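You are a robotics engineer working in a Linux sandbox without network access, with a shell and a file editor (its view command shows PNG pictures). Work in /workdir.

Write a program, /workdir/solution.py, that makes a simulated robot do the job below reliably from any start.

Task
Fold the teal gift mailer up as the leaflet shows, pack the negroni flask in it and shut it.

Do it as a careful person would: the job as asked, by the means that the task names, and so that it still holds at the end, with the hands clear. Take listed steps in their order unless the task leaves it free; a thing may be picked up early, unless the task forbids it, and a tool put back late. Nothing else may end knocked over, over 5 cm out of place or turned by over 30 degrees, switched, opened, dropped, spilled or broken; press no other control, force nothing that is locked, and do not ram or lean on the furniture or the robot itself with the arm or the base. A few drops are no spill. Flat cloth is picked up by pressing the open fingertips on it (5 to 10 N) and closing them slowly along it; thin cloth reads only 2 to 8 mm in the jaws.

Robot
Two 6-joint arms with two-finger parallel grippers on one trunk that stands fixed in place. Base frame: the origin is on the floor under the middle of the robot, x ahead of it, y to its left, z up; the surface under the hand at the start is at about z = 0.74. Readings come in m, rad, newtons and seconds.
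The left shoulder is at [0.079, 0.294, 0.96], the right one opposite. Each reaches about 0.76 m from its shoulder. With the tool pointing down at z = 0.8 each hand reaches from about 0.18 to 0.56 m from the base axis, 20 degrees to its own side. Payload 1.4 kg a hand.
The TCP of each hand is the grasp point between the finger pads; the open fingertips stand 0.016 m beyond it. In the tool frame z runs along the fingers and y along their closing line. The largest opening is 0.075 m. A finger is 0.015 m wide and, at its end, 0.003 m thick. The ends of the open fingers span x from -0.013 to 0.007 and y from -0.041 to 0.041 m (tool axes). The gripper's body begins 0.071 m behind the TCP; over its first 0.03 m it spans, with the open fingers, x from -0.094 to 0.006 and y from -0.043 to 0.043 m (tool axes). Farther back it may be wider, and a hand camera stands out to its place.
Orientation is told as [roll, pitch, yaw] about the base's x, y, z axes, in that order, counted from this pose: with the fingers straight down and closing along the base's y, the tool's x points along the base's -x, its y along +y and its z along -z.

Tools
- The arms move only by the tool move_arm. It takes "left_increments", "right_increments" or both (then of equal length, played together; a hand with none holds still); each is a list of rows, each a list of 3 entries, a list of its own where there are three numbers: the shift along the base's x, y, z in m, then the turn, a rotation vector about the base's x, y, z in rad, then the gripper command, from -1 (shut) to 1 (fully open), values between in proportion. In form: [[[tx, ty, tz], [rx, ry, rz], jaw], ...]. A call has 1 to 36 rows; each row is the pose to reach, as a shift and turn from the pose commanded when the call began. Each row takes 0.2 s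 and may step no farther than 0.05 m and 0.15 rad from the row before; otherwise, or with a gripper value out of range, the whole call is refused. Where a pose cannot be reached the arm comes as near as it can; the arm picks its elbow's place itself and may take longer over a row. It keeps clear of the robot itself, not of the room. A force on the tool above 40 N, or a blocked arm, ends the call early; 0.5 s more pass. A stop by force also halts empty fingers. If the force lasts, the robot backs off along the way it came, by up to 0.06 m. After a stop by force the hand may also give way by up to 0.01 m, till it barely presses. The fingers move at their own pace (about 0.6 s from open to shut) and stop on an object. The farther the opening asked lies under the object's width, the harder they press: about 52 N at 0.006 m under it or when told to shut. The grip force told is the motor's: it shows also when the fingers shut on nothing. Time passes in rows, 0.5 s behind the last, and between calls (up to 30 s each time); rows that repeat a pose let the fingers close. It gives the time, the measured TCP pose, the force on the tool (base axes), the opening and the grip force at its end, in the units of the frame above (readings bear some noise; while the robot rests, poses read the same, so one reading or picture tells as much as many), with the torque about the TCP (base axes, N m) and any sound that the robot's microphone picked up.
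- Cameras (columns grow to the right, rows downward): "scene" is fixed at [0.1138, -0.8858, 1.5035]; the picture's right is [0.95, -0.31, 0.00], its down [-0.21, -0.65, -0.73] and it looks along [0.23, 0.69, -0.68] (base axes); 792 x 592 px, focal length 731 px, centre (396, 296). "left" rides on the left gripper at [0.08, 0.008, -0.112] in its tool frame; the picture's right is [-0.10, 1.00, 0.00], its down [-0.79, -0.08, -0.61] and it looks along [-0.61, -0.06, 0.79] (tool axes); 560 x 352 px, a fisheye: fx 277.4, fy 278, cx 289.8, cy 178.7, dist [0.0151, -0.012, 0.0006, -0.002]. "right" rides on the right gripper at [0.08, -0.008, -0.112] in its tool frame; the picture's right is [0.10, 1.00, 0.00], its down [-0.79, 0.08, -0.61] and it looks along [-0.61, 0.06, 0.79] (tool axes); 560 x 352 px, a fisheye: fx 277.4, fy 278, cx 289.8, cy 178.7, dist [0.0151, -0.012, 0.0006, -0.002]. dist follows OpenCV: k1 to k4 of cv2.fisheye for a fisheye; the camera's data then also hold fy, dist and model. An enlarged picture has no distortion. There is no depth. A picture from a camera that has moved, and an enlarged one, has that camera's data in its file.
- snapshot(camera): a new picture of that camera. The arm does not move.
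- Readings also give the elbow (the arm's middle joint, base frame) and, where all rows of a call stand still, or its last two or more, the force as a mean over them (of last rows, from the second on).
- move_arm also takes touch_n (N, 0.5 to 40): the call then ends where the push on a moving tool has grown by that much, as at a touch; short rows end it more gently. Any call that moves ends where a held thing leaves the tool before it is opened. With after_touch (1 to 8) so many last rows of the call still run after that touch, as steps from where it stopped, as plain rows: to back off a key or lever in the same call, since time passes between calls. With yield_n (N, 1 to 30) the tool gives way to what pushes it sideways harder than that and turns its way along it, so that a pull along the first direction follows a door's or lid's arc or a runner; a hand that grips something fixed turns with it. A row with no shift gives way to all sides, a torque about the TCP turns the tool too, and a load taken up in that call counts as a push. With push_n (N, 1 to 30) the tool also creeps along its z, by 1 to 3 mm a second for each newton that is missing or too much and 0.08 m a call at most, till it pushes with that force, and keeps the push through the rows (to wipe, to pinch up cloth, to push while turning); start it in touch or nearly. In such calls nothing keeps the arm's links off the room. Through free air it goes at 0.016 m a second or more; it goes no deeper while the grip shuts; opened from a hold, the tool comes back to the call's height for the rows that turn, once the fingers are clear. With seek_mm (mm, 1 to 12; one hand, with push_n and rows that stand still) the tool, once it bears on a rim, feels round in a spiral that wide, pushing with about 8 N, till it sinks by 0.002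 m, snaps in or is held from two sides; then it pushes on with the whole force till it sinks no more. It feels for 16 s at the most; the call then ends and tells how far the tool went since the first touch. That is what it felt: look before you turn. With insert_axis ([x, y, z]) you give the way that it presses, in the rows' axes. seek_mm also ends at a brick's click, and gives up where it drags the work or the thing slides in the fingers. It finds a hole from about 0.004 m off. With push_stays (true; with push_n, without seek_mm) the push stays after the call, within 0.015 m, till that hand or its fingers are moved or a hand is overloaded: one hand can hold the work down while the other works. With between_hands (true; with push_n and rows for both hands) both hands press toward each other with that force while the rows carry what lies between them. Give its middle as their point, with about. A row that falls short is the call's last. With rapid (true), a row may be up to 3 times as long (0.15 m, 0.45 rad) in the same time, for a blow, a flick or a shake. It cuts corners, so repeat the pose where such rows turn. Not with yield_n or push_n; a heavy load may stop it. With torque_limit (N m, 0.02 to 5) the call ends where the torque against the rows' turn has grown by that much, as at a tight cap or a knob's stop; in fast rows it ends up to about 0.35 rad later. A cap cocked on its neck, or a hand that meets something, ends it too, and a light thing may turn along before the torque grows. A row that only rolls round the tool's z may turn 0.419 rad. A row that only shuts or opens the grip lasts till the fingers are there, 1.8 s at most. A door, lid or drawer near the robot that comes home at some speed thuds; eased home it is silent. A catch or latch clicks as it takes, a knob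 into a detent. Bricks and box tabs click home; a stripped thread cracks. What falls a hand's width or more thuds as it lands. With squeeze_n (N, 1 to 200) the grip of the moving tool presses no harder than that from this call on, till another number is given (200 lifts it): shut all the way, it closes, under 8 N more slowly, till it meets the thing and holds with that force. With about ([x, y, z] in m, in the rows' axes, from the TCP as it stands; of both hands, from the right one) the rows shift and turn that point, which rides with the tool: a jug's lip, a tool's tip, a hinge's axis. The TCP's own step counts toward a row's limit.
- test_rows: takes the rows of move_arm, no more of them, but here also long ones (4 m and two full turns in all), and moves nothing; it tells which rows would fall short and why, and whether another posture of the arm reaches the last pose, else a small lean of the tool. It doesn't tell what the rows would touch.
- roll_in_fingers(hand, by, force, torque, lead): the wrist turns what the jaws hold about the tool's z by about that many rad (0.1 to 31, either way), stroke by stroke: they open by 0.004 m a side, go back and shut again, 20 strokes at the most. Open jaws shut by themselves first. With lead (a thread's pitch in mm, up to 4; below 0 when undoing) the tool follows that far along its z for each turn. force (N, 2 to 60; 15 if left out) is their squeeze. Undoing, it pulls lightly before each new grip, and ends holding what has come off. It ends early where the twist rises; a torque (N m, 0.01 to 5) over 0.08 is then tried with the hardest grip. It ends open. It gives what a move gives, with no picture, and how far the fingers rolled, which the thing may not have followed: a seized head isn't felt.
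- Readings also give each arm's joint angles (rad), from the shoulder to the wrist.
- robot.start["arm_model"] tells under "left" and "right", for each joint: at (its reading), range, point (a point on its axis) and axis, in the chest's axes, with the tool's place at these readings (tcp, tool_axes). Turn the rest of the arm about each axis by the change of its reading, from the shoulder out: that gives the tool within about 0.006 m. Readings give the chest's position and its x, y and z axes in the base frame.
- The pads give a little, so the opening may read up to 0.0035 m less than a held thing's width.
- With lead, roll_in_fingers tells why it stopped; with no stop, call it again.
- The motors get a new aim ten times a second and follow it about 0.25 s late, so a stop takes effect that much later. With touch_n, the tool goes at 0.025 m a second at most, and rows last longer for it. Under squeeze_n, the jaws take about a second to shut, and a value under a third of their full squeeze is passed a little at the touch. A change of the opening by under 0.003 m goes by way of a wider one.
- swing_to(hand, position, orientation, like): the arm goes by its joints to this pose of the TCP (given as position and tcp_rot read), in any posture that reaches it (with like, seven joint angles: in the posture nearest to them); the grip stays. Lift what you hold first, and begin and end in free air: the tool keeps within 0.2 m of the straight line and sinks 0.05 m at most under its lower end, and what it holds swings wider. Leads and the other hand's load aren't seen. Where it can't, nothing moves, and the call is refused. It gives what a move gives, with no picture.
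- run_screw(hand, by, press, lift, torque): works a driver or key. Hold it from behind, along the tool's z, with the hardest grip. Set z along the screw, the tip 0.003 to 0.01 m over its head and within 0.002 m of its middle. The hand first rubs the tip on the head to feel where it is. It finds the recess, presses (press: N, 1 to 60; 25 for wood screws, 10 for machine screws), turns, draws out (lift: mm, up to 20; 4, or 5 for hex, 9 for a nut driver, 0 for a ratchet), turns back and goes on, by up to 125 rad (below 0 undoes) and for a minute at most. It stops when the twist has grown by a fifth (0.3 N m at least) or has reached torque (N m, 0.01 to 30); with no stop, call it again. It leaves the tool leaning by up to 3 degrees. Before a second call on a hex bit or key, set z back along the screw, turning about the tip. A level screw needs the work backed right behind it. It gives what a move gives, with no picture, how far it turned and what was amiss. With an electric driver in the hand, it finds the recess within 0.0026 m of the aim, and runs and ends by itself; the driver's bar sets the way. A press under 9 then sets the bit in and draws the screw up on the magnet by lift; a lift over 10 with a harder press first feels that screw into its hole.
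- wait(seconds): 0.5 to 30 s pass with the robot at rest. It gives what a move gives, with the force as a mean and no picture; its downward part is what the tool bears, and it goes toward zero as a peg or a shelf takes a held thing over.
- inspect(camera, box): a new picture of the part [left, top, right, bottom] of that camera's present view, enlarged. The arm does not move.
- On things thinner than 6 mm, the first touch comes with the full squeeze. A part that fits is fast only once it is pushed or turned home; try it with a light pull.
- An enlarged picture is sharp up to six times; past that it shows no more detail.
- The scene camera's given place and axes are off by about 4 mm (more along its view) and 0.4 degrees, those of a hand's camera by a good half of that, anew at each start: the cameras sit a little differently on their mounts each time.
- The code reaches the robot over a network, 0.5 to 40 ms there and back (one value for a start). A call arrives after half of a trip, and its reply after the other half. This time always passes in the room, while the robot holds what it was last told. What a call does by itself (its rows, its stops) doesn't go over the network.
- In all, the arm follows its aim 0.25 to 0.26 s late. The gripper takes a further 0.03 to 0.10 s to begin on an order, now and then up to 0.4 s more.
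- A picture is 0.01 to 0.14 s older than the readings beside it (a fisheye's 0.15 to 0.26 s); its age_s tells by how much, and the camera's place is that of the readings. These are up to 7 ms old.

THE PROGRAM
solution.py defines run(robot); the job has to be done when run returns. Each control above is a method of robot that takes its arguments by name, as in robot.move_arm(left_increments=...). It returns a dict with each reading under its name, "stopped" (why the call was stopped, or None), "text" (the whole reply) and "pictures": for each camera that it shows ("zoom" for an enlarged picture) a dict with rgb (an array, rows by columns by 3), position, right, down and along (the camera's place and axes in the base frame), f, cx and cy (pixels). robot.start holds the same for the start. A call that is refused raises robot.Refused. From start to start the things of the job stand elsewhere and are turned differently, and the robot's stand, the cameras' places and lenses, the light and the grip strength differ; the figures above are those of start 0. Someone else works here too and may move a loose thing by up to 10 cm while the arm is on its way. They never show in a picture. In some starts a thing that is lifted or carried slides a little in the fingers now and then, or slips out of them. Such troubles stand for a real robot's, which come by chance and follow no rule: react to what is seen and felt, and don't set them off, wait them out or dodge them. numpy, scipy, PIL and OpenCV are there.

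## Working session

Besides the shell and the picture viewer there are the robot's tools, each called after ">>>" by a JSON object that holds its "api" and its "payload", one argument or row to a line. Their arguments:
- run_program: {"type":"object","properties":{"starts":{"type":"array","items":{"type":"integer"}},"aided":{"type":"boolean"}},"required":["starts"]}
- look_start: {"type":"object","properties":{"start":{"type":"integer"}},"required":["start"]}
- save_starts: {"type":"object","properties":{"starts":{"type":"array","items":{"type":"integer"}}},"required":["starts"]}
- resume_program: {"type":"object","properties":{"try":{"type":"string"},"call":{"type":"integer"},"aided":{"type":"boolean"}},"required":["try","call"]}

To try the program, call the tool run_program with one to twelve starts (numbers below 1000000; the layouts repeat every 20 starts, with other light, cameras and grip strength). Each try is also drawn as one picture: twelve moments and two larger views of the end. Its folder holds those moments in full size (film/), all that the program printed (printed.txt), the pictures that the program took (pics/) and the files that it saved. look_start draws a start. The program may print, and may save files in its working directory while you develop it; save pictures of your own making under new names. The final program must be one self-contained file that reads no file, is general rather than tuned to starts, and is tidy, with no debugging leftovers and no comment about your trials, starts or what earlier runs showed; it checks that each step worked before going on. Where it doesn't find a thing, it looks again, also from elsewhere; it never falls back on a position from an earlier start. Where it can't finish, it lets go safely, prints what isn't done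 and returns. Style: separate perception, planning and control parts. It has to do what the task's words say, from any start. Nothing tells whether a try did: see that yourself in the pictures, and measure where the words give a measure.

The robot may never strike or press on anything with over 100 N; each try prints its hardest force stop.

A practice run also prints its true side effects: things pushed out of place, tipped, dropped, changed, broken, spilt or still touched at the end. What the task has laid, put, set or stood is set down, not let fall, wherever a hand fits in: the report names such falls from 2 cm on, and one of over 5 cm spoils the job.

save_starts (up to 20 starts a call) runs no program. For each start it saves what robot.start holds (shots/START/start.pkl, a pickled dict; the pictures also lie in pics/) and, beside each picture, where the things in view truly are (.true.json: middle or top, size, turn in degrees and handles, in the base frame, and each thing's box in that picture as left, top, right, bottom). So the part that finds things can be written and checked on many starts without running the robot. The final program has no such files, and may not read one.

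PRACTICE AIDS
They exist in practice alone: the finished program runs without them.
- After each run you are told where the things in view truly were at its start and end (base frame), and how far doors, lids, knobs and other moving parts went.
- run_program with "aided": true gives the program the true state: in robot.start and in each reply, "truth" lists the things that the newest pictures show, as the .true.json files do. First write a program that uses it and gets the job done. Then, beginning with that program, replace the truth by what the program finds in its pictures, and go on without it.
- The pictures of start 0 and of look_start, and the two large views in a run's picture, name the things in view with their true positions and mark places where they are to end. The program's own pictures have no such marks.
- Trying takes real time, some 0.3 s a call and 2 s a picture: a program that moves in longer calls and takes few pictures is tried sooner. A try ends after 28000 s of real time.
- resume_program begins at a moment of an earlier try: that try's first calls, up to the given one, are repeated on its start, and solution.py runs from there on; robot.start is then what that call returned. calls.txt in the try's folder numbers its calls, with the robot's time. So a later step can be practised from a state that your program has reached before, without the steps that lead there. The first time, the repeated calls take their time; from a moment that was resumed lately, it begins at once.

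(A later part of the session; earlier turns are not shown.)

```bash
cd /workdir && ls -R runs | head -60; cat runs/002_start0/calls.txt; cat > montage.py <<'E'
import sys
from PIL import Image, ImageDraw
def montage(files,out,cols=3,w=528):
    ims=[Image.open(f).convert('RGB') for f in files]
    h=max(int(im.size[1]*w/im.size[0]) for im in ims)
    rows=(len(ims)+cols-1)//cols
    W=Image.new('RGB',(w*cols,h*rows))
    for i,(im,f) in enumerate(zip(ims,files)):
        im=im.resize((w,int(im.size[1]*w/im.size[0])),Image.LANCZOS)
        ImageDraw.Draw(im).text((3,3),f.split('/')[-1],fill=(255,255,0))
        W.paste(im,((i%cols)*w,(i//cols)*h))
    W.save(out)
if __name__=='__main__':
    montage(sys.argv[4:],sys.argv[1],int(sys.argv[2]),int(sys.argv[3]))
E
python3 montage.py pics/m.png 3 600 $(ls runs/002_start0/pics/*zoom*.png | head -8);python3 montage.py pics/m2.png 2 792 $(ls runs/002_start0/pics/*zoom*.png | tail -4)
```

```text
runs:
002_start0

runs/002_start0:
calls.txt
film
film.png
pics
printed.txt
solution.py

runs/002_start0/film:
00_0s.png
01_0s.png
02_0s.png
03_0s.png
04_0s.png
05_0s.png
06_0s.png
07_0s.png
08_0s.png
09_0s.png
10_0s.png
11_0s.png

runs/002_start0/pics:
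000_left.json
000_left.png
000_right.json
000_right.png
000_scene.json
000_scene.png
001_zoom.json
001_zoom.png
002_zoom.json
002_zoom.png
003_zoom.json
003_zoom.png
004_zoom.json
004_zoom.png
005_zoom.json
005_zoom.png
006_zoom.json
006_zoom.png
007_zoom.json
007_zoom.png
008_zoom.json
008_zoom.png
009_zoom.json
009_zoom.png
010_zoom.json
010_zoom.png
011_zoom.json
011_zoom.png
012_zoom.json
012_zoom.png
1 0.0 s inspect
2 0.1 s inspect
3 0.1 s inspect
4 0.1 s inspect
5 0.1 s inspect
6 0.1 s inspect
7 0.2 s inspect
8 0.2 s inspect
9 0.2 s inspect
10 0.2 s inspect
11 0.2 s inspect
12 0.3 s inspect
```

View /workdir/pics/m.png

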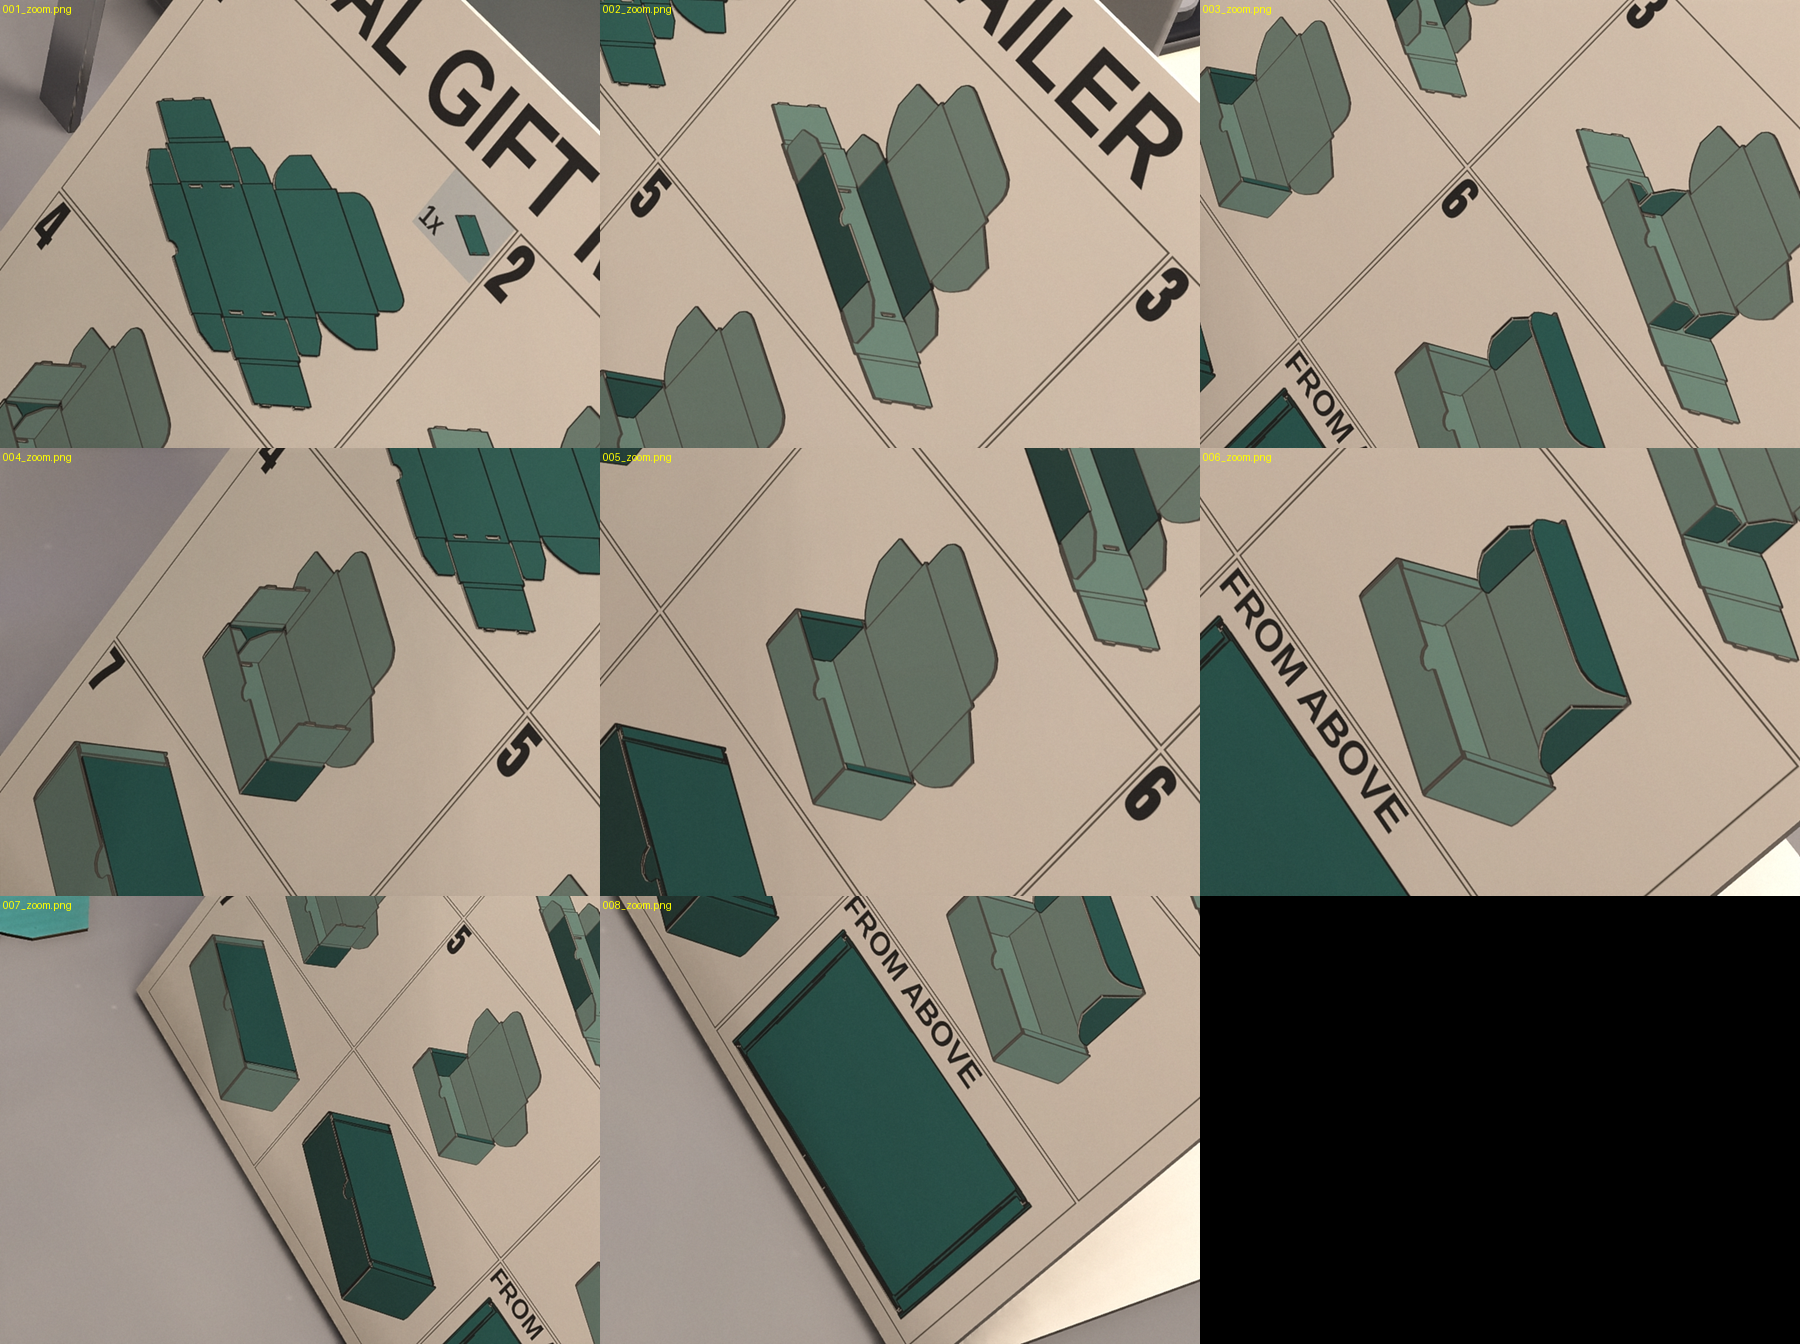

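View /workdir/pics/m2.png

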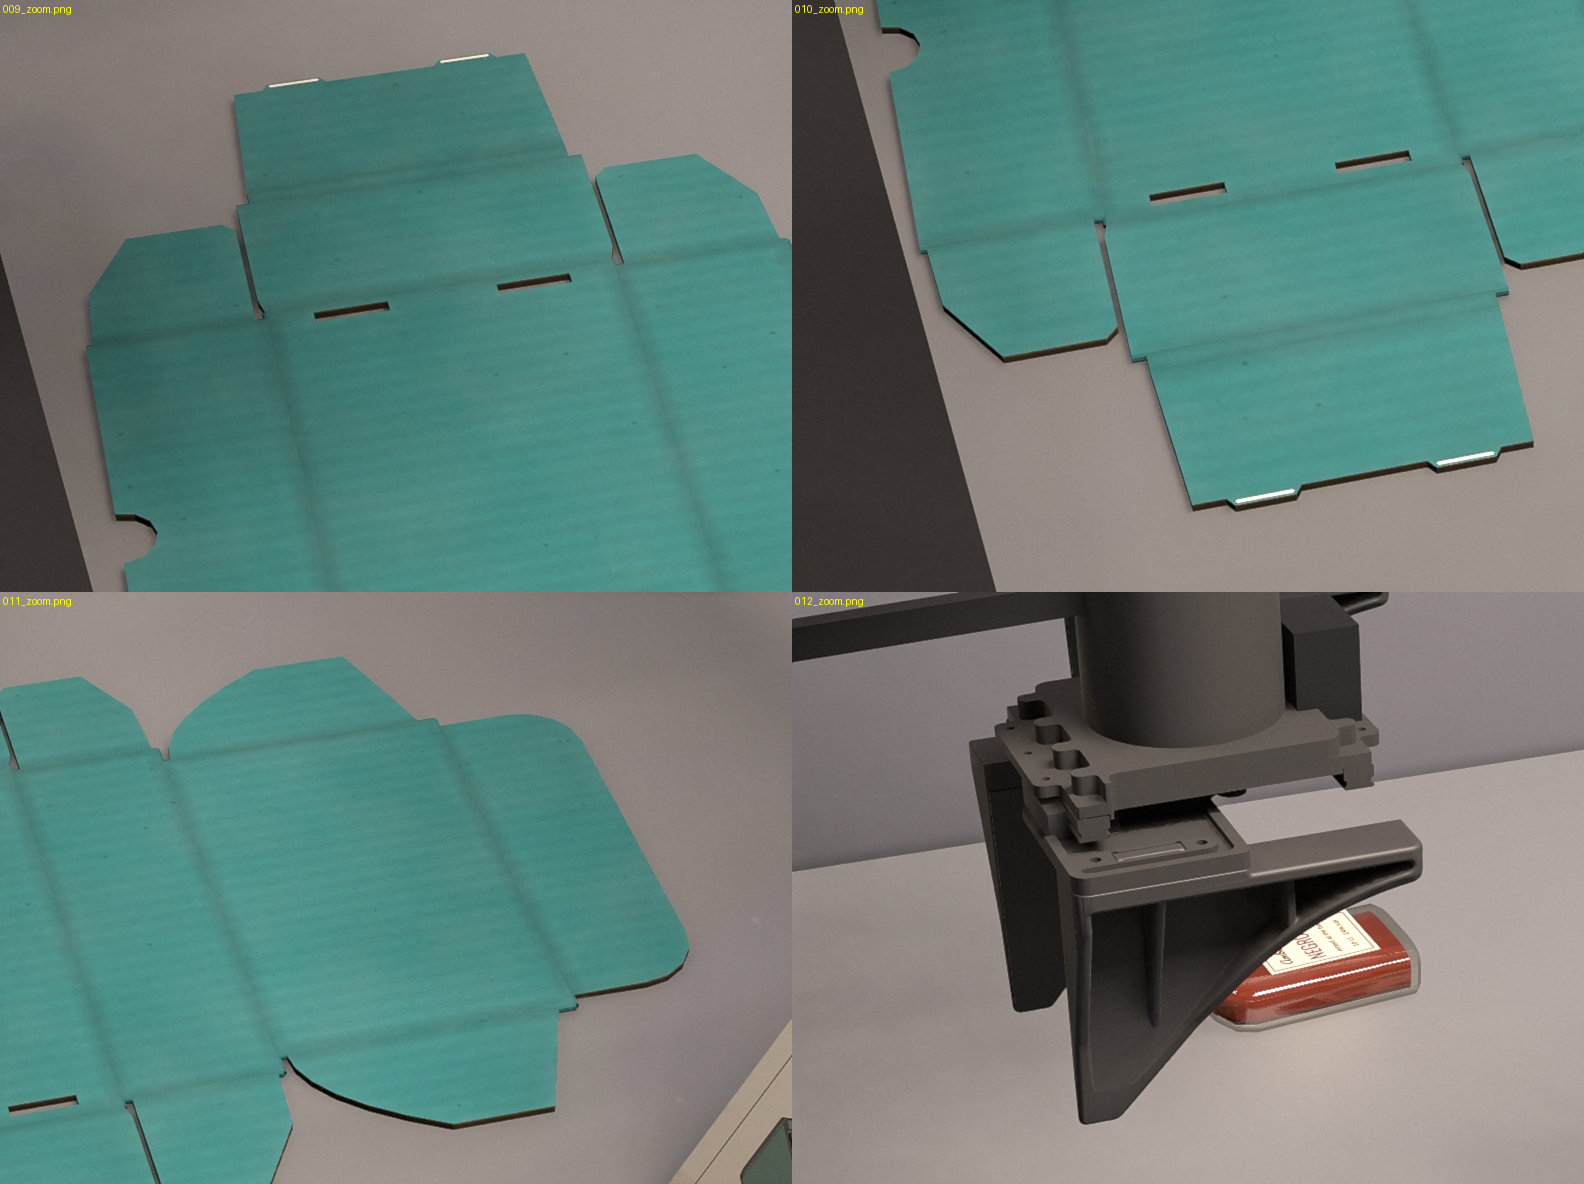

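```bash
cd /workdir && cat > geo.py <<'E'
import json,numpy as np,collections
np.set_printoptions(precision=1,suppress=True,linewidth=200)
A=collections.defaultdict(list)
for s in range(20):
    T={}
    for c in ['scene','left','right']:
        for t in json.load(open(f'shots/{s}/pics/000_{c}.true.json'))['things']: T[t['name']]=t
    m=T['teal gift mailer'];c=np.array(m['centre']);c[2]=0.74
    if 'teal gift mailer left inner wall' in T and 'teal gift mailer right inner wall' in T:
        d=np.array(T['teal gift mailer left inner wall']['handles'][0])-T['teal gift mailer right inner wall']['handles'][0]
        a=np.arctan2(d[1],d[0])-np.pi/2
    else: a=np.radians(m['yaw']+90)
    R=np.array([[np.cos(a),-np.sin(a),0],[np.sin(a),np.cos(a),0],[0,0,1]])
    for n,t in T.items():
        if 'mailer' in n and 'pivot' in t:
            A[n[17:]].append(np.r_[(np.array(t['pivot'])-c)@R*1000,(np.array(t['centre'])-c)@R*1000,np.array(t['axis'])@R,t['shut_open']])
        elif 'mailer' not in n and 'flask' not in n: print(s,n,t.get('centre'))
for n,v in sorted(A.items()): print(n.ljust(18),len(v),np.mean(v,0))
E
python3 geo.py; cat runs/002_start0/printed.txt | head -1 | cut -c1-700
```

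```text
11 door lever [0.039, 0.622, 1.021]
19 door lever [0.502, 0.589, 1.021]
back wall          20 [54.   0.   1.  81.7  0.1  1.   0.  -1.   0.  90.   0. ]
front wall         16 [-53.9  -0.    1.  -81.2  -0.1   1.   -0.    1.    0.   90.    0. ]
left back ear      18 [ 82.2  90.    1.   80.1 113.5   1.    1.    0.    0.   90.    0. ]
left front ear     18 [-82.3  89.8   1.  -80.2 113.5   1.    1.    0.    0.   90.    0. ]
left inner wall    16 [ -0.2 155.1   1.   -0.2 182.3   1.    1.   -0.    0.   90.    0. ]
left lid wing      11 [159.7  82.2   1.  162.  102.    1.    1.    0.    0.   90.    0. ]
left outer wall    19 [ -0.1  93.2   1.   -0.1 120.9   1.    1.    0.    0.   90.    0. ]
left wall top      17 [ -0.1 148.3   1.   -0.3 151.8   1.    1.    0.    0.   90.    0. ]
lid                14 [109.    0.2   1.  161.4   0.2   1.    0.   -1.    0.   90.    0. ]
right back ear     20 [  82.4  -89.8    1.    80.4 -113.5    1.    -1.    -0.     0.    90.     0. ]
right front ear    15 [ -82.2  -90.2    1.   -79.9 -113.6    1.    -1.    -0.     0.    90.     0. ]
right inner wall   17 [   0.1 -155.2    1.     0.2 -182.2    1.    -1.    -0.     0.    90.     0. ]
right lid wing     11 [ 160.1  -81.8    1.   162.4 -101.9    1.    -1.    -0.     0.    90.     0. ]
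right outer wall   20 [   0.1  -93.4    1.     0.  -121.     1.    -1.    -0.     0.    90.     0. ]
right wall top     20 [   0.1 -148.3    1.     0.2 -151.8    1.    -1.    -0.     0.    90.     0. ]
tuck flap          6 [213.5   0.4   1.  237.5   0.4   1.    0.   -1.    0.   90.    0. ]
[{"name": "teal gift mailer", "centre": [0.29, -0.026, 0.741], "size": [0.186, 0.108, 0.003], "yaw": -94.0, "tilt": 0, "foot_top_z": [0.74, 0.743]}, {"name": "negroni flask", "centre": [0.45, 0.341, 0.753], "size": [0.057, 0.125, 0.027], "yaw": 97.0, "tilt": 0, "foot_top_z": [0.74, 0.767]}, {"name": "teal gift mailer inside", "top": [0.294, -0.026, 0.743], "size": [0.142, 0.081], "yaw": -94.0}, {"name": "teal gift mailer left inner wall", "centre": [0.303, 0.156, 0.741], "handles": [[0.304, 0.175, 0.741]], "moves": "turns", "axis": [1.0, -0.07, 0.0], "pivot": [0.301, 0.129, 0.741], "now": 0.0, "shut_open": [90.0, 0.0]}, {"name": "teal gift mailer left wall top", "centre": [0.301, 0.126, 0.74
```

View /workdir/pics/rect.png

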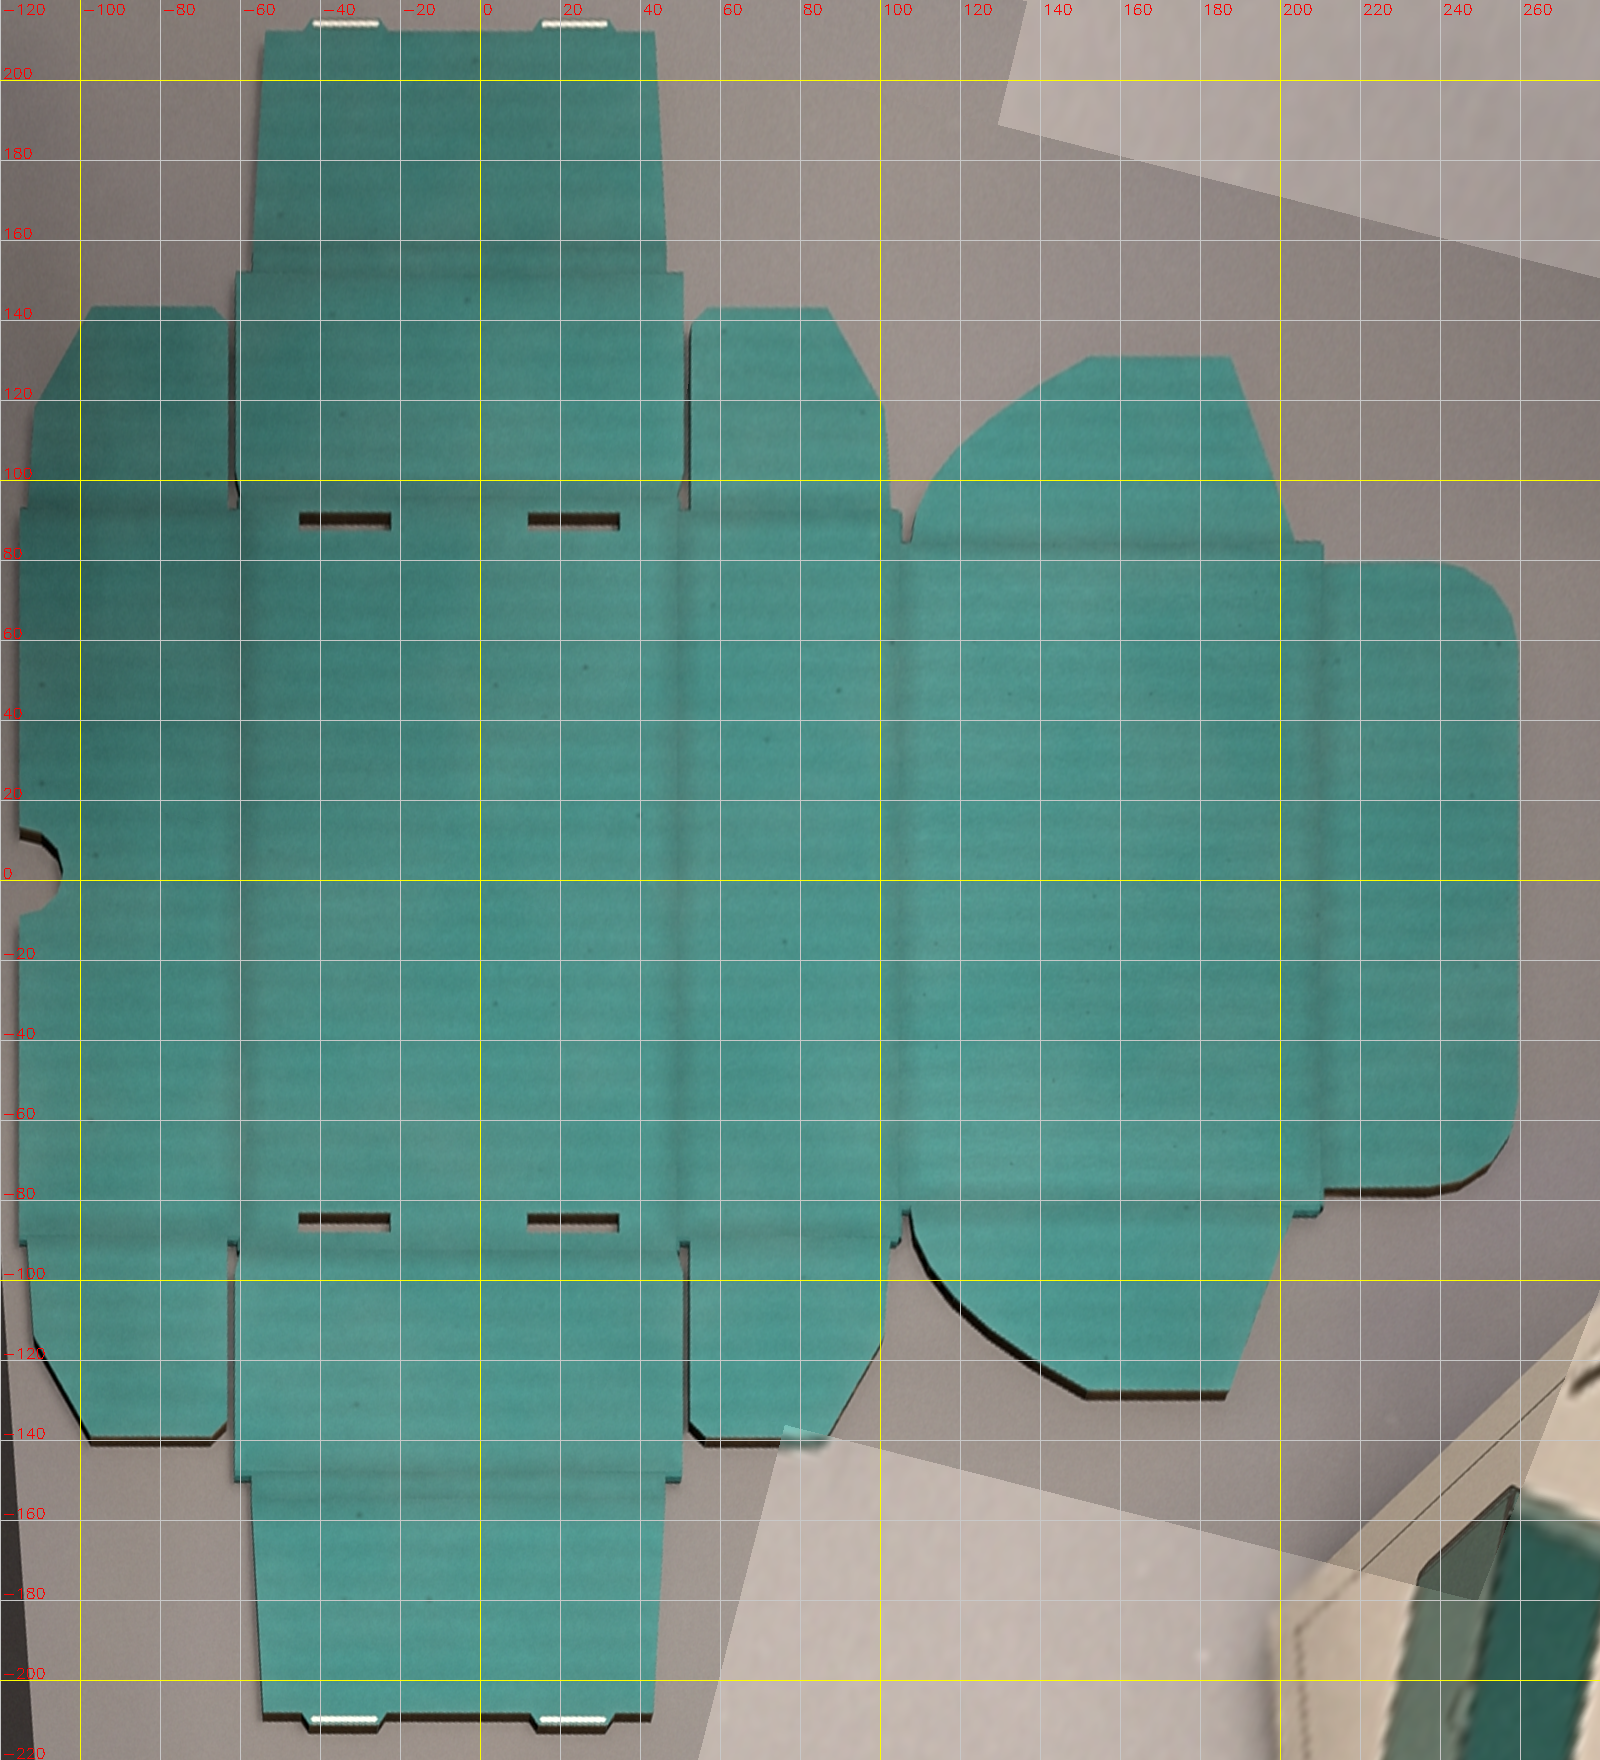

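```bash
cd /workdir && cat > solution.py <<'E'
import numpy as np, json, time, pickle
from scipy.spatial.transform import Rotation as Rot
def proj(p,X):
    d=np.array(X)-p['position'];z=d@p['along']
    return d@p['right']/z*p['f']+p['cx'], d@p['down']/z*p['f']+p['cy']
def run(robot):
    sc=robot.start['pictures']['scene']
    def mv(d,r,j,n,show=False,**k):
        t=time.time()
        rows=[[list(np.array(d)*(i+1)/n),list(np.array(r)*(i+1)/n),j] for i in range(n)]
        o=robot.move_arm(right_increments=rows,**k)
        print(round(time.time()-t,2),o['text'] if show else (o['time'],o['right_position'],o['right_tcp_rot'],o['right_wrist_force'],o['right_opening']),list(o['pictures']))
        return o
    def look(o):
        x,y=proj(sc,np.array(o['right_position'])+[0,0,0.05])
        robot.inspect(camera='scene',box=[x-100,y-75,x+100,y+75])
    o=mv([0.05,-0.2,-0.08],[0,0,0],1,8,True)
    print(robot.test_rows(right_increments=[[[0.9,0,0],[0,0,0],1]])['text'])
    # tool z perpendicular to the view
    o=mv([0,0,0],[-0.75,0.25,0],1,8);look(o)
    z=Rot.from_rotvec([-0.75,0.25,0]).apply([0,0,1.])
    o=mv([0,0,0],z*-0.3,-1,8);look(o)
    robot.snapshot(camera='right')
    o=mv([0,0,0],z*1.57,-1,12);look(o)
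    o=mv([0,0,0],[0,0,0],1,4);look(o)
    o=mv([0,0,0],z*-3.0,1,24);look(o)
    o=mv([0,0,0],[0,0,0],-1,4);look(o)
    print(robot.snapshot(camera='right')['text'])
    print(robot.wait(seconds=0.5)['text'])
E
```

```text
(no output)
```

>>> {"api": "run_program", "payload": {
  "starts": [0],
  "aided": true
}}

```text
start 0: the program ran to its end; ended at 16 s after 17 calls; force stops 0; side effects: none; picture: runs/003_start0/film.png
truly, at the start (base frame, m): teal gift mailer middle [0.29, -0.026, 0.741], turned -94.0 degrees; negroni flask middle [0.45, 0.341, 0.753], turned 97.0 degrees; teal gift mailer inside top [0.294, -0.026, 0.743], turned -94.0 degrees; teal gift mailer left inner wall middle [0.303, 0.156, 0.741], turned to 0.0 degrees (shut 90.0, open 0.0); teal gift mailer left wall top middle [0.301, 0.126, 0.741], turned to 0.0 degrees (shut 90.0, open 0.0); teal gift mailer left outer wall middle [0.299, 0.095, 0.741], turned to -0.0 degrees (shut 90.0, open 0.0); teal gift mailer left back ear middle [0.378, 0.082, 0.741], turned to 0.0 degrees (shut 90.0, open 0.0); teal gift mailer right outer wall middle [0.282, -0.146, 0.741], turned to -0.0 degrees (shut 90.0, open 0.0); teal gift mailer right front ear middle [0.203, -0.133, 0.741], turned to -0.0 degrees (shut 90.0, open 0.0); teal gift mailer front wall middle [0.209, -0.02, 0.741], turned to 0.0 degrees (shut 90.0, open 0.0); teal gift mailer left front ear middle [0.218, 0.093, 0.741], turned to -0.0 degrees (shut 90.0, open 0.0); teal gift mailer right wall top middle [0.28, -0.177, 0.741], turned to 0.0 degrees (shut 90.0, open 0.0); teal gift mailer left lid wing middle [0.459, 0.065, 0.741], turned to 0.0 degrees (shut 90.0, open 0.0); teal gift mailer right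 back ear middle [0.363, -0.144, 0.741], turned to 0.0 degrees (shut 90.0, open 0.0); teal gift mailer back wall middle [0.372, -0.031, 0.741], turned to -0.0 degrees (shut 90.0, open 0.0); teal gift mailer right inner wall middle [0.278, -0.207, 0.741], turned to 0.0 degrees (shut 90.0, open 0.0)
truly, at the end (base frame, m): teal gift mailer middle [0.29, -0.026, 0.741], turned -94.0 degrees; negroni flask middle [0.45, 0.341, 0.753], turned 97.0 degrees; teal gift mailer inside top [0.294, -0.026, 0.743], turned -94.0 degrees; teal gift mailer right inner wall middle [0.278, -0.207, 0.741], turned to 0.0 degrees (shut 90.0, open 0.0); teal gift mailer right wall top middle [0.28, -0.177, 0.741], turned to 0.0 degrees (shut 90.0, open 0.0); teal gift mailer right outer wall middle [0.282, -0.146, 0.741], turned to -0.0 degrees (shut 90.0, open 0.0); teal gift mailer right back ear middle [0.363, -0.144, 0.741], turned to 0.0 degrees (shut 90.0, open 0.0); teal gift mailer left inner wall middle [0.303, 0.156, 0.741], turned to 0.0 degrees (shut 90.0, open 0.0); teal gift mailer left wall top middle [0.301, 0.126, 0.741], turned to 0.0 degrees (shut 90.0, open 0.0); teal gift mailer left outer wall middle [0.299, 0.095, 0.741], turned to -0.0 degrees (shut 90.0, open 0.0); teal gift mailer left back ear middle [0.378, 0.082, 0.741], turned to 0.0 degrees (shut 90.0, open 0.0); teal gift mailer right lid wing middle [0.445, -0.138, 0.741], turned to 0.0 degrees (shut 90.0, open 0.0); teal gift mailer right front ear middle [0.203, -0.133, 0.741], turned to -0.0 degrees (shut 90.0, open 0.0); teal gift mailer left front ear middle [0.218, 0.093, 0.741], turned to -0.0 degrees (shut 90.0, open 0.0); teal gift mailer left lid wing middle [0.459, 0.065, 0.741], turned to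 0.0 degrees (shut 90.0, open 0.0); mailer leaflet middle [0.575, -0.435, 0.873], turned -90.0 degrees
truly, parts that move: teal gift mailer left inner wall turns from 90 (shut) to 0 (open) degrees: 0 at the start, 0 to 0 on the way, 0 at the end; teal gift mailer left wall top turns from 90 (shut) to 0 (open) degrees: 0 at the start, 0 to 0 on the way, 0 at the end; teal gift mailer left outer wall turns from 90 (shut) to 0 (open) degrees: -0 at the start, -0 to -0 on the way, -0 at the end; teal gift mailer left back ear turns from 90 (shut) to 0 (open) degrees: 0 at the start, 0 to 0 on the way, 0 at the end; teal gift mailer right outer wall turns from 90 (shut) to 0 (open) degrees: -0 at the start, -0 to -0 on the way, -0 at the end; teal gift mailer right front ear turns from 90 (shut) to 0 (open) degrees: -0 at the start, -0 to -0 on the way, -0 at the end; teal gift mailer front wall turns from 90 (shut) to 0 (open) degrees: 0 at the start, 0 to 0 on the way, 0 at the end; teal gift mailer left front ear turns from 90 (shut) to 0 (open) degrees: -0 at the start, -0 to -0 on the way, -0 at the end
2.68 time: 2.1
left_position: [0.3481, 0.1909, 0.9734]
left_tcp_rot: [0.002, -0.01, -0.007]
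left_wrist_force: [-0.6, 0.0, -0.1]
left_torque: [0.0, -0.01, -0.01]
left_opening: 0.075
left_finger_force: 0.0
left_joint angles: [0.321, 0.288, 0.0, 1.518, 1.326, 1.576, 0.312]
left_elbow: [0.1501, 0.2701, 1.2131]
right_position: [0.3102, -0.2719, 0.937]
right_tcp_rot: [0.0, 0.003, -0.012]
right_wrist_force: [0.5, 0.8, 1.6]
right_torque: [0.01, 0.03, -0.02]
right_opening: 0.075
right_finger_force: 0.0
right_joint angles: [0.093, 0.106, 0.0, 1.883, 1.155, 1.571, 0.105]
right_elbow: [0.108, -0.2961, 1.222]
right joints allow a turn about the tool's z of: [2.094, -2.269]
chest position: [0.0, 0.0, 0.9599]
chest axes: [[1.0, 0.0, 0.0], [0.0, 1.0, 0.0], [0.0, 0.0, 1.0]] []
right hand would fall short: row 1 (row 1: joint 4 at its end (1 is at the shoulder); short by 0.722 m and 0.0 rad; no clear posture reaches the last pose from here)
2.82 (4.3, [0.318, -0.2693, 0.9293], [-0.655, 0.192, -0.056], [-3.1, -2.1, -0.9], 0.075) []
2.71 (6.4, [0.3183, -0.2696, 0.9287], [-0.695, -0.002, -0.27], [3.4, 1.7, -1.0], 0.0) []
2.27 (8.3, [0.3186, -0.272, 0.9284], [-0.559, 0.428, 0.269], [0.0, -0.2, 0.7], 0.0) []
2.05 (10.0, [0.3183, -0.2721, 0.9271], [-0.553, 0.435, 0.271], [-2.0, -1.0, -1.2], 0.075) []
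3.75 (13.5, [0.3177, -0.2712, 0.9267], [-0.407, -0.656, -1.145], [2.3, 0.6, -0.1], 0.075) []
1.96 (15.3, [0.3163, -0.272, 0.9271], [-0.405, -0.658, -1.15], [2.7, 0.1, -0.4], 0.0) []
taken
time: 16.3
left_position: [0.3481, 0.191, 0.9734]
left_tcp_rot: [0.002, -0.01, -0.007]
left_wrist_force: [0.9, 0.1, 0.2]
left_mean force: [-0.07, -0.16, 0.27]
left_torque: [-0.02, 0.02, 0.0]
left_opening: 0.075
left_finger_force: 0.1
left_joint angles: [0.321, 0.29, 0.0, 1.517, 1.326, 1.576, 0.312]
left_elbow: [0.1501, 0.2701, 1.2131]
right_position: [0.3162, -0.272, 0.9271]
right_tcp_rot: [-0.405, -0.658, -1.15]
right_wrist_force: [1.9, 0.9, -0.9]
right_mean force: [1.86, 0.36, -0.12]
right_torque: [0.1, -0.12, 0.01]
right_opening: 0.0
right_finger_force: 39.3
right_joint angles: [0.354, 0.314, 0.0, 1.777, 1.506, 2.197, 1.794]
right_elbow: [0.1551, -0.2651, 1.2112]
chest position: [0.0, 0.0, 0.9599]
chest axes: [[1.0, 0.0, 0.0], [0.0, 1.0, 0.0], [0.0, 0.0, 1.0]]
```

```bash
cd /workdir && ls runs/003_start0/pics/; python3 montage.py pics/m.png 3 640 runs/003_start0/pics/0{0[1-9],1*}_*.png 2>/dev/null ||  python3 montage.py pics/m.png 3 640 runs/003_start0/pics/00[1-9]_*.png
```

```text
000_left.json
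000_left.png
000_right.json
000_right.png
000_scene.json
000_scene.png
004_zoom.json
004_zoom.png
007_zoom.json
007_zoom.png
008_right.json
008_right.png
010_zoom.json
010_zoom.png
012_zoom.json
012_zoom.png
015_zoom.json
015_zoom.png
017_zoom.json
017_zoom.png
018_right.json
018_right.png
```

View /workdir/pics/m.png

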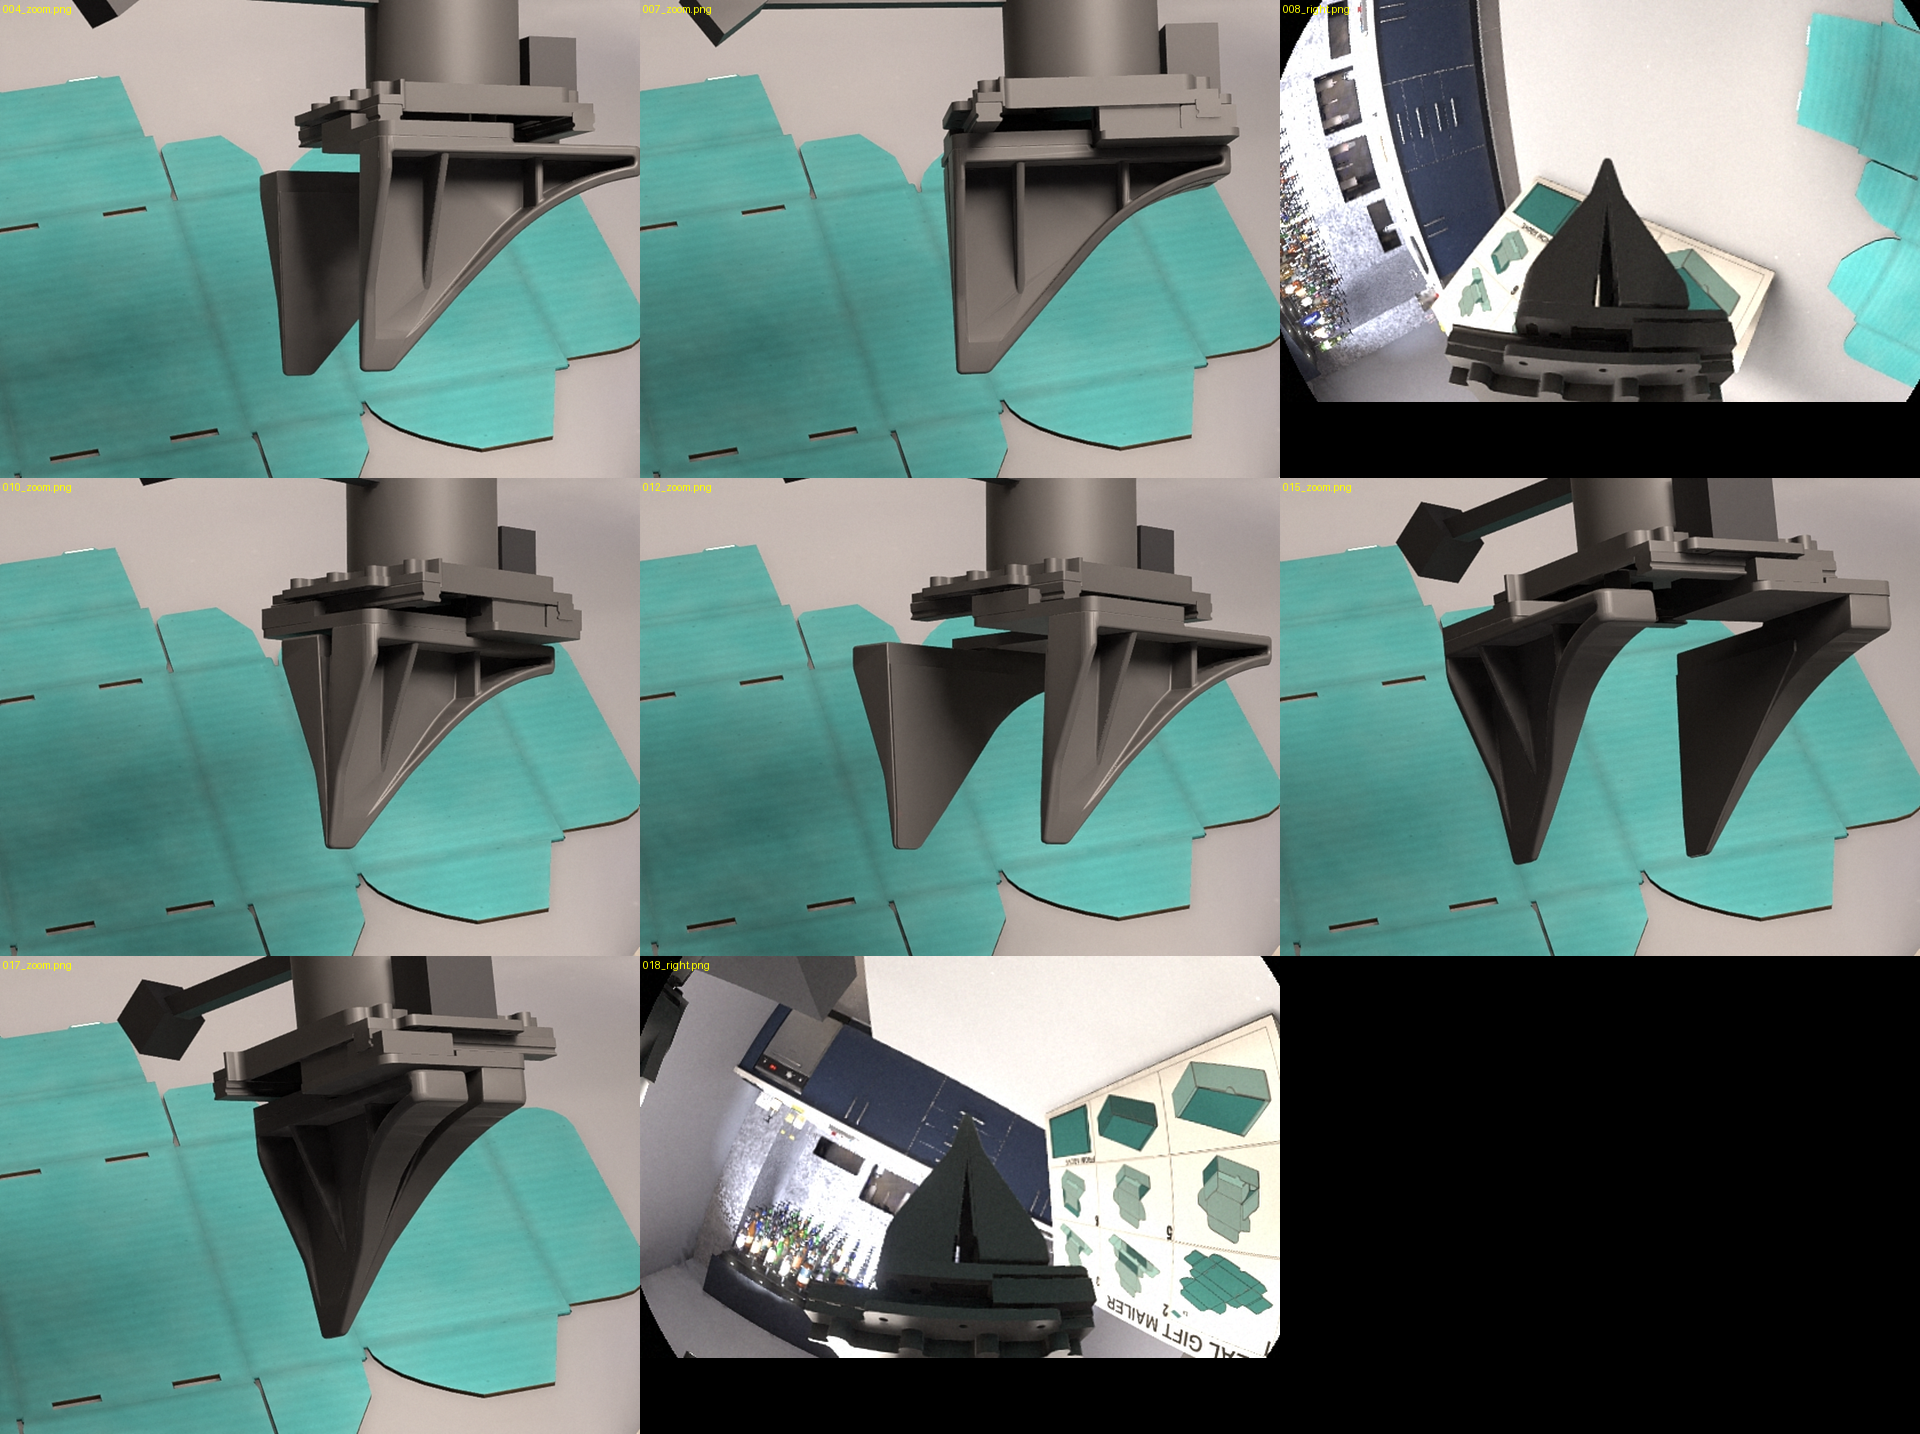

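```bash
mkdir -p /workdir/src && cd /workdir && cat > src/base0.py <<'E'
import numpy as np, pickle, time, cv2
from scipy.spatial.transform import Rotation as Rot
np.set_printoptions(precision=1,suppress=True,linewidth=200)
DOWN=np.diag([-1.,1,-1])
def rotv(v): return cv2.Rodrigues(np.asarray(v,float))[0]
def logr(R): return Rot.from_matrix(R).as_rotvec()
def pose(R,p):
    T=np.eye(4);T[:3,:3]=R;T[:3,3]=p;return T
def inv(T): return pose(T[:3,:3].T,-T[:3,:3].T@T[:3,3])
def read_pose(o,h): return pose(Rot.from_euler('xyz',o[h+'_tcp_rot']).as_matrix()@DOWN,o[h+'_position'])
class Kin:
    def __init__(s,start,h):
        m=start['arm_model'][h];k=[0,1,3,4,5,6]
        s.q0=np.array(m['at'])[k];s.lim=np.array(m['range'])[k]
        s.pt=np.array(m['point'])[k]+[0,0,0.96];s.ax=np.array(m['axis'])[k];s.ax/=np.linalg.norm(s.ax,axis=1)[:,None]
        s.T0=pose(Rot.from_matrix(np.array(m['tool_axes']).T).as_matrix(),np.array(m['tcp'])+[0,0,0.96])
    def fk(s,q,jac=False):
        R=np.eye(3);p=np.zeros(3);A=[];P=[]
        for a,c,d in zip(s.ax,s.pt,q-s.q0):
            A.append(R@a);P.append(R@c+p)
            r=rotv(a*d);p=p+R@(c-r@c);R=R@r
        T=pose(R,p)@s.T0
        if not jac: return T
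        A=np.array(A);return T,np.vstack([np.cross(A,T[:3,3]-np.array(P)).T,A.T])
    def ik(s,T,q=None):
        q=(s.q0 if q is None else q).copy()
        for i in range(60):
            F,J=s.fk(q,True);e=np.r_[T[:3,3]-F[:3,3],logr(T[:3,:3]@F[:3,:3].T)]
            if np.abs(e).max()<1e-6: return q
            d=J.T@np.linalg.solve(J@J.T+1e-5*np.eye(6),e);q+=d*min(1,0.4/np.abs(d).max())
        return q*np.nan
E
cat > src/e1.py <<'E'
def run(robot):
    rng=np.random.default_rng(1)
    st=robot.start;K={h:Kin(st,h) for h in('left','right')}
    cmd={h:pose(DOWN,st[h+'_position']) for h in K}
    log=[]
    tr={t['name']:t for t in st['truth']};c=np.array(tr['teal gift mailer']['centre'])
    def go(T,jaw=-1):
        n=1
        for h in T: n=max(n,int(np.linalg.norm(T[h][:3,3]-cmd[h][:3,3])/0.04)+1,int(np.linalg.norm(logr(T[h][:3,:3]@cmd[h][:3,:3].T))/0.14)+1)
        a={h+'_increments':[[list((T[h][:3,3]-cmd[h][:3,3])*(i+1)/n),list(logr(T[h][:3,:3]@cmd[h][:3,:3].T)*(i+1)/n),jaw] for i in range(n)] for h in T}
        o=robot.move_arm(**a);cmd.update(T)
        if o['stopped']: print(o['text'])
        log.append(dict(cmd=dict(cmd),o={k:v for k,v in o.items() if k!='pictures'}));return o
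    park={'left':pose(DOWN,[0.3,0.36,1.0]),'right':pose(DOWN,[0.25,-0.33,1.0])}
    for h,g,sg in(('right','left',-1),('left','right',1)):
        go({g:park[g]})
        k=0
        while k<16:
            R=rotv(np.r_[rng.uniform(-.55,.55,2),0])@rotv([0,0,rng.uniform(-1.7,1.7)-sg*0.6])@DOWN
            T=pose(R,c+[rng.uniform(0.0,0.15),rng.uniform(-.12,.12),rng.uniform(.06,.17)])
            cam=T@[0.08,0,-0.112,1];al=R@[-0.61,0,0.79];hit=cam[:3]+al*(0.74-cam[2])/al[2]
            q=K[h].ik(T)
            if not(np.all(q>K[h].lim[:,0]+.1) and np.all(q<K[h].lim[:,1]-.1)) or al[2]>-0.6 or np.linalg.norm(hit-c-[0.06,0,0])>0.14 or cam[0]<0.2: continue
            go({h:T});log[-1]['hand']=h
            log[-1]['pic']=dict(robot.snapshot(camera=h)['pictures'][h]);k+=1
            if k%4==0:
                for i in range(2):
                    Tr=read_pose(log[-1]['o'],h)
                    go({h:pose(cmd[h][:3,:3],cmd[h][:3,3]+T[:3,3]-Tr[:3,3])});log[-1]['hand']=h
                    print(h,(Tr-T)[:3,3]*1000,(read_pose(log[-1]['o'],h)-T)[:3,3]*1000)
    pickle.dump((dict(st),log),open('log.pkl','wb'))
E
cat src/base0.py src/e1.py > solution.py
```

```text
(no output)
```

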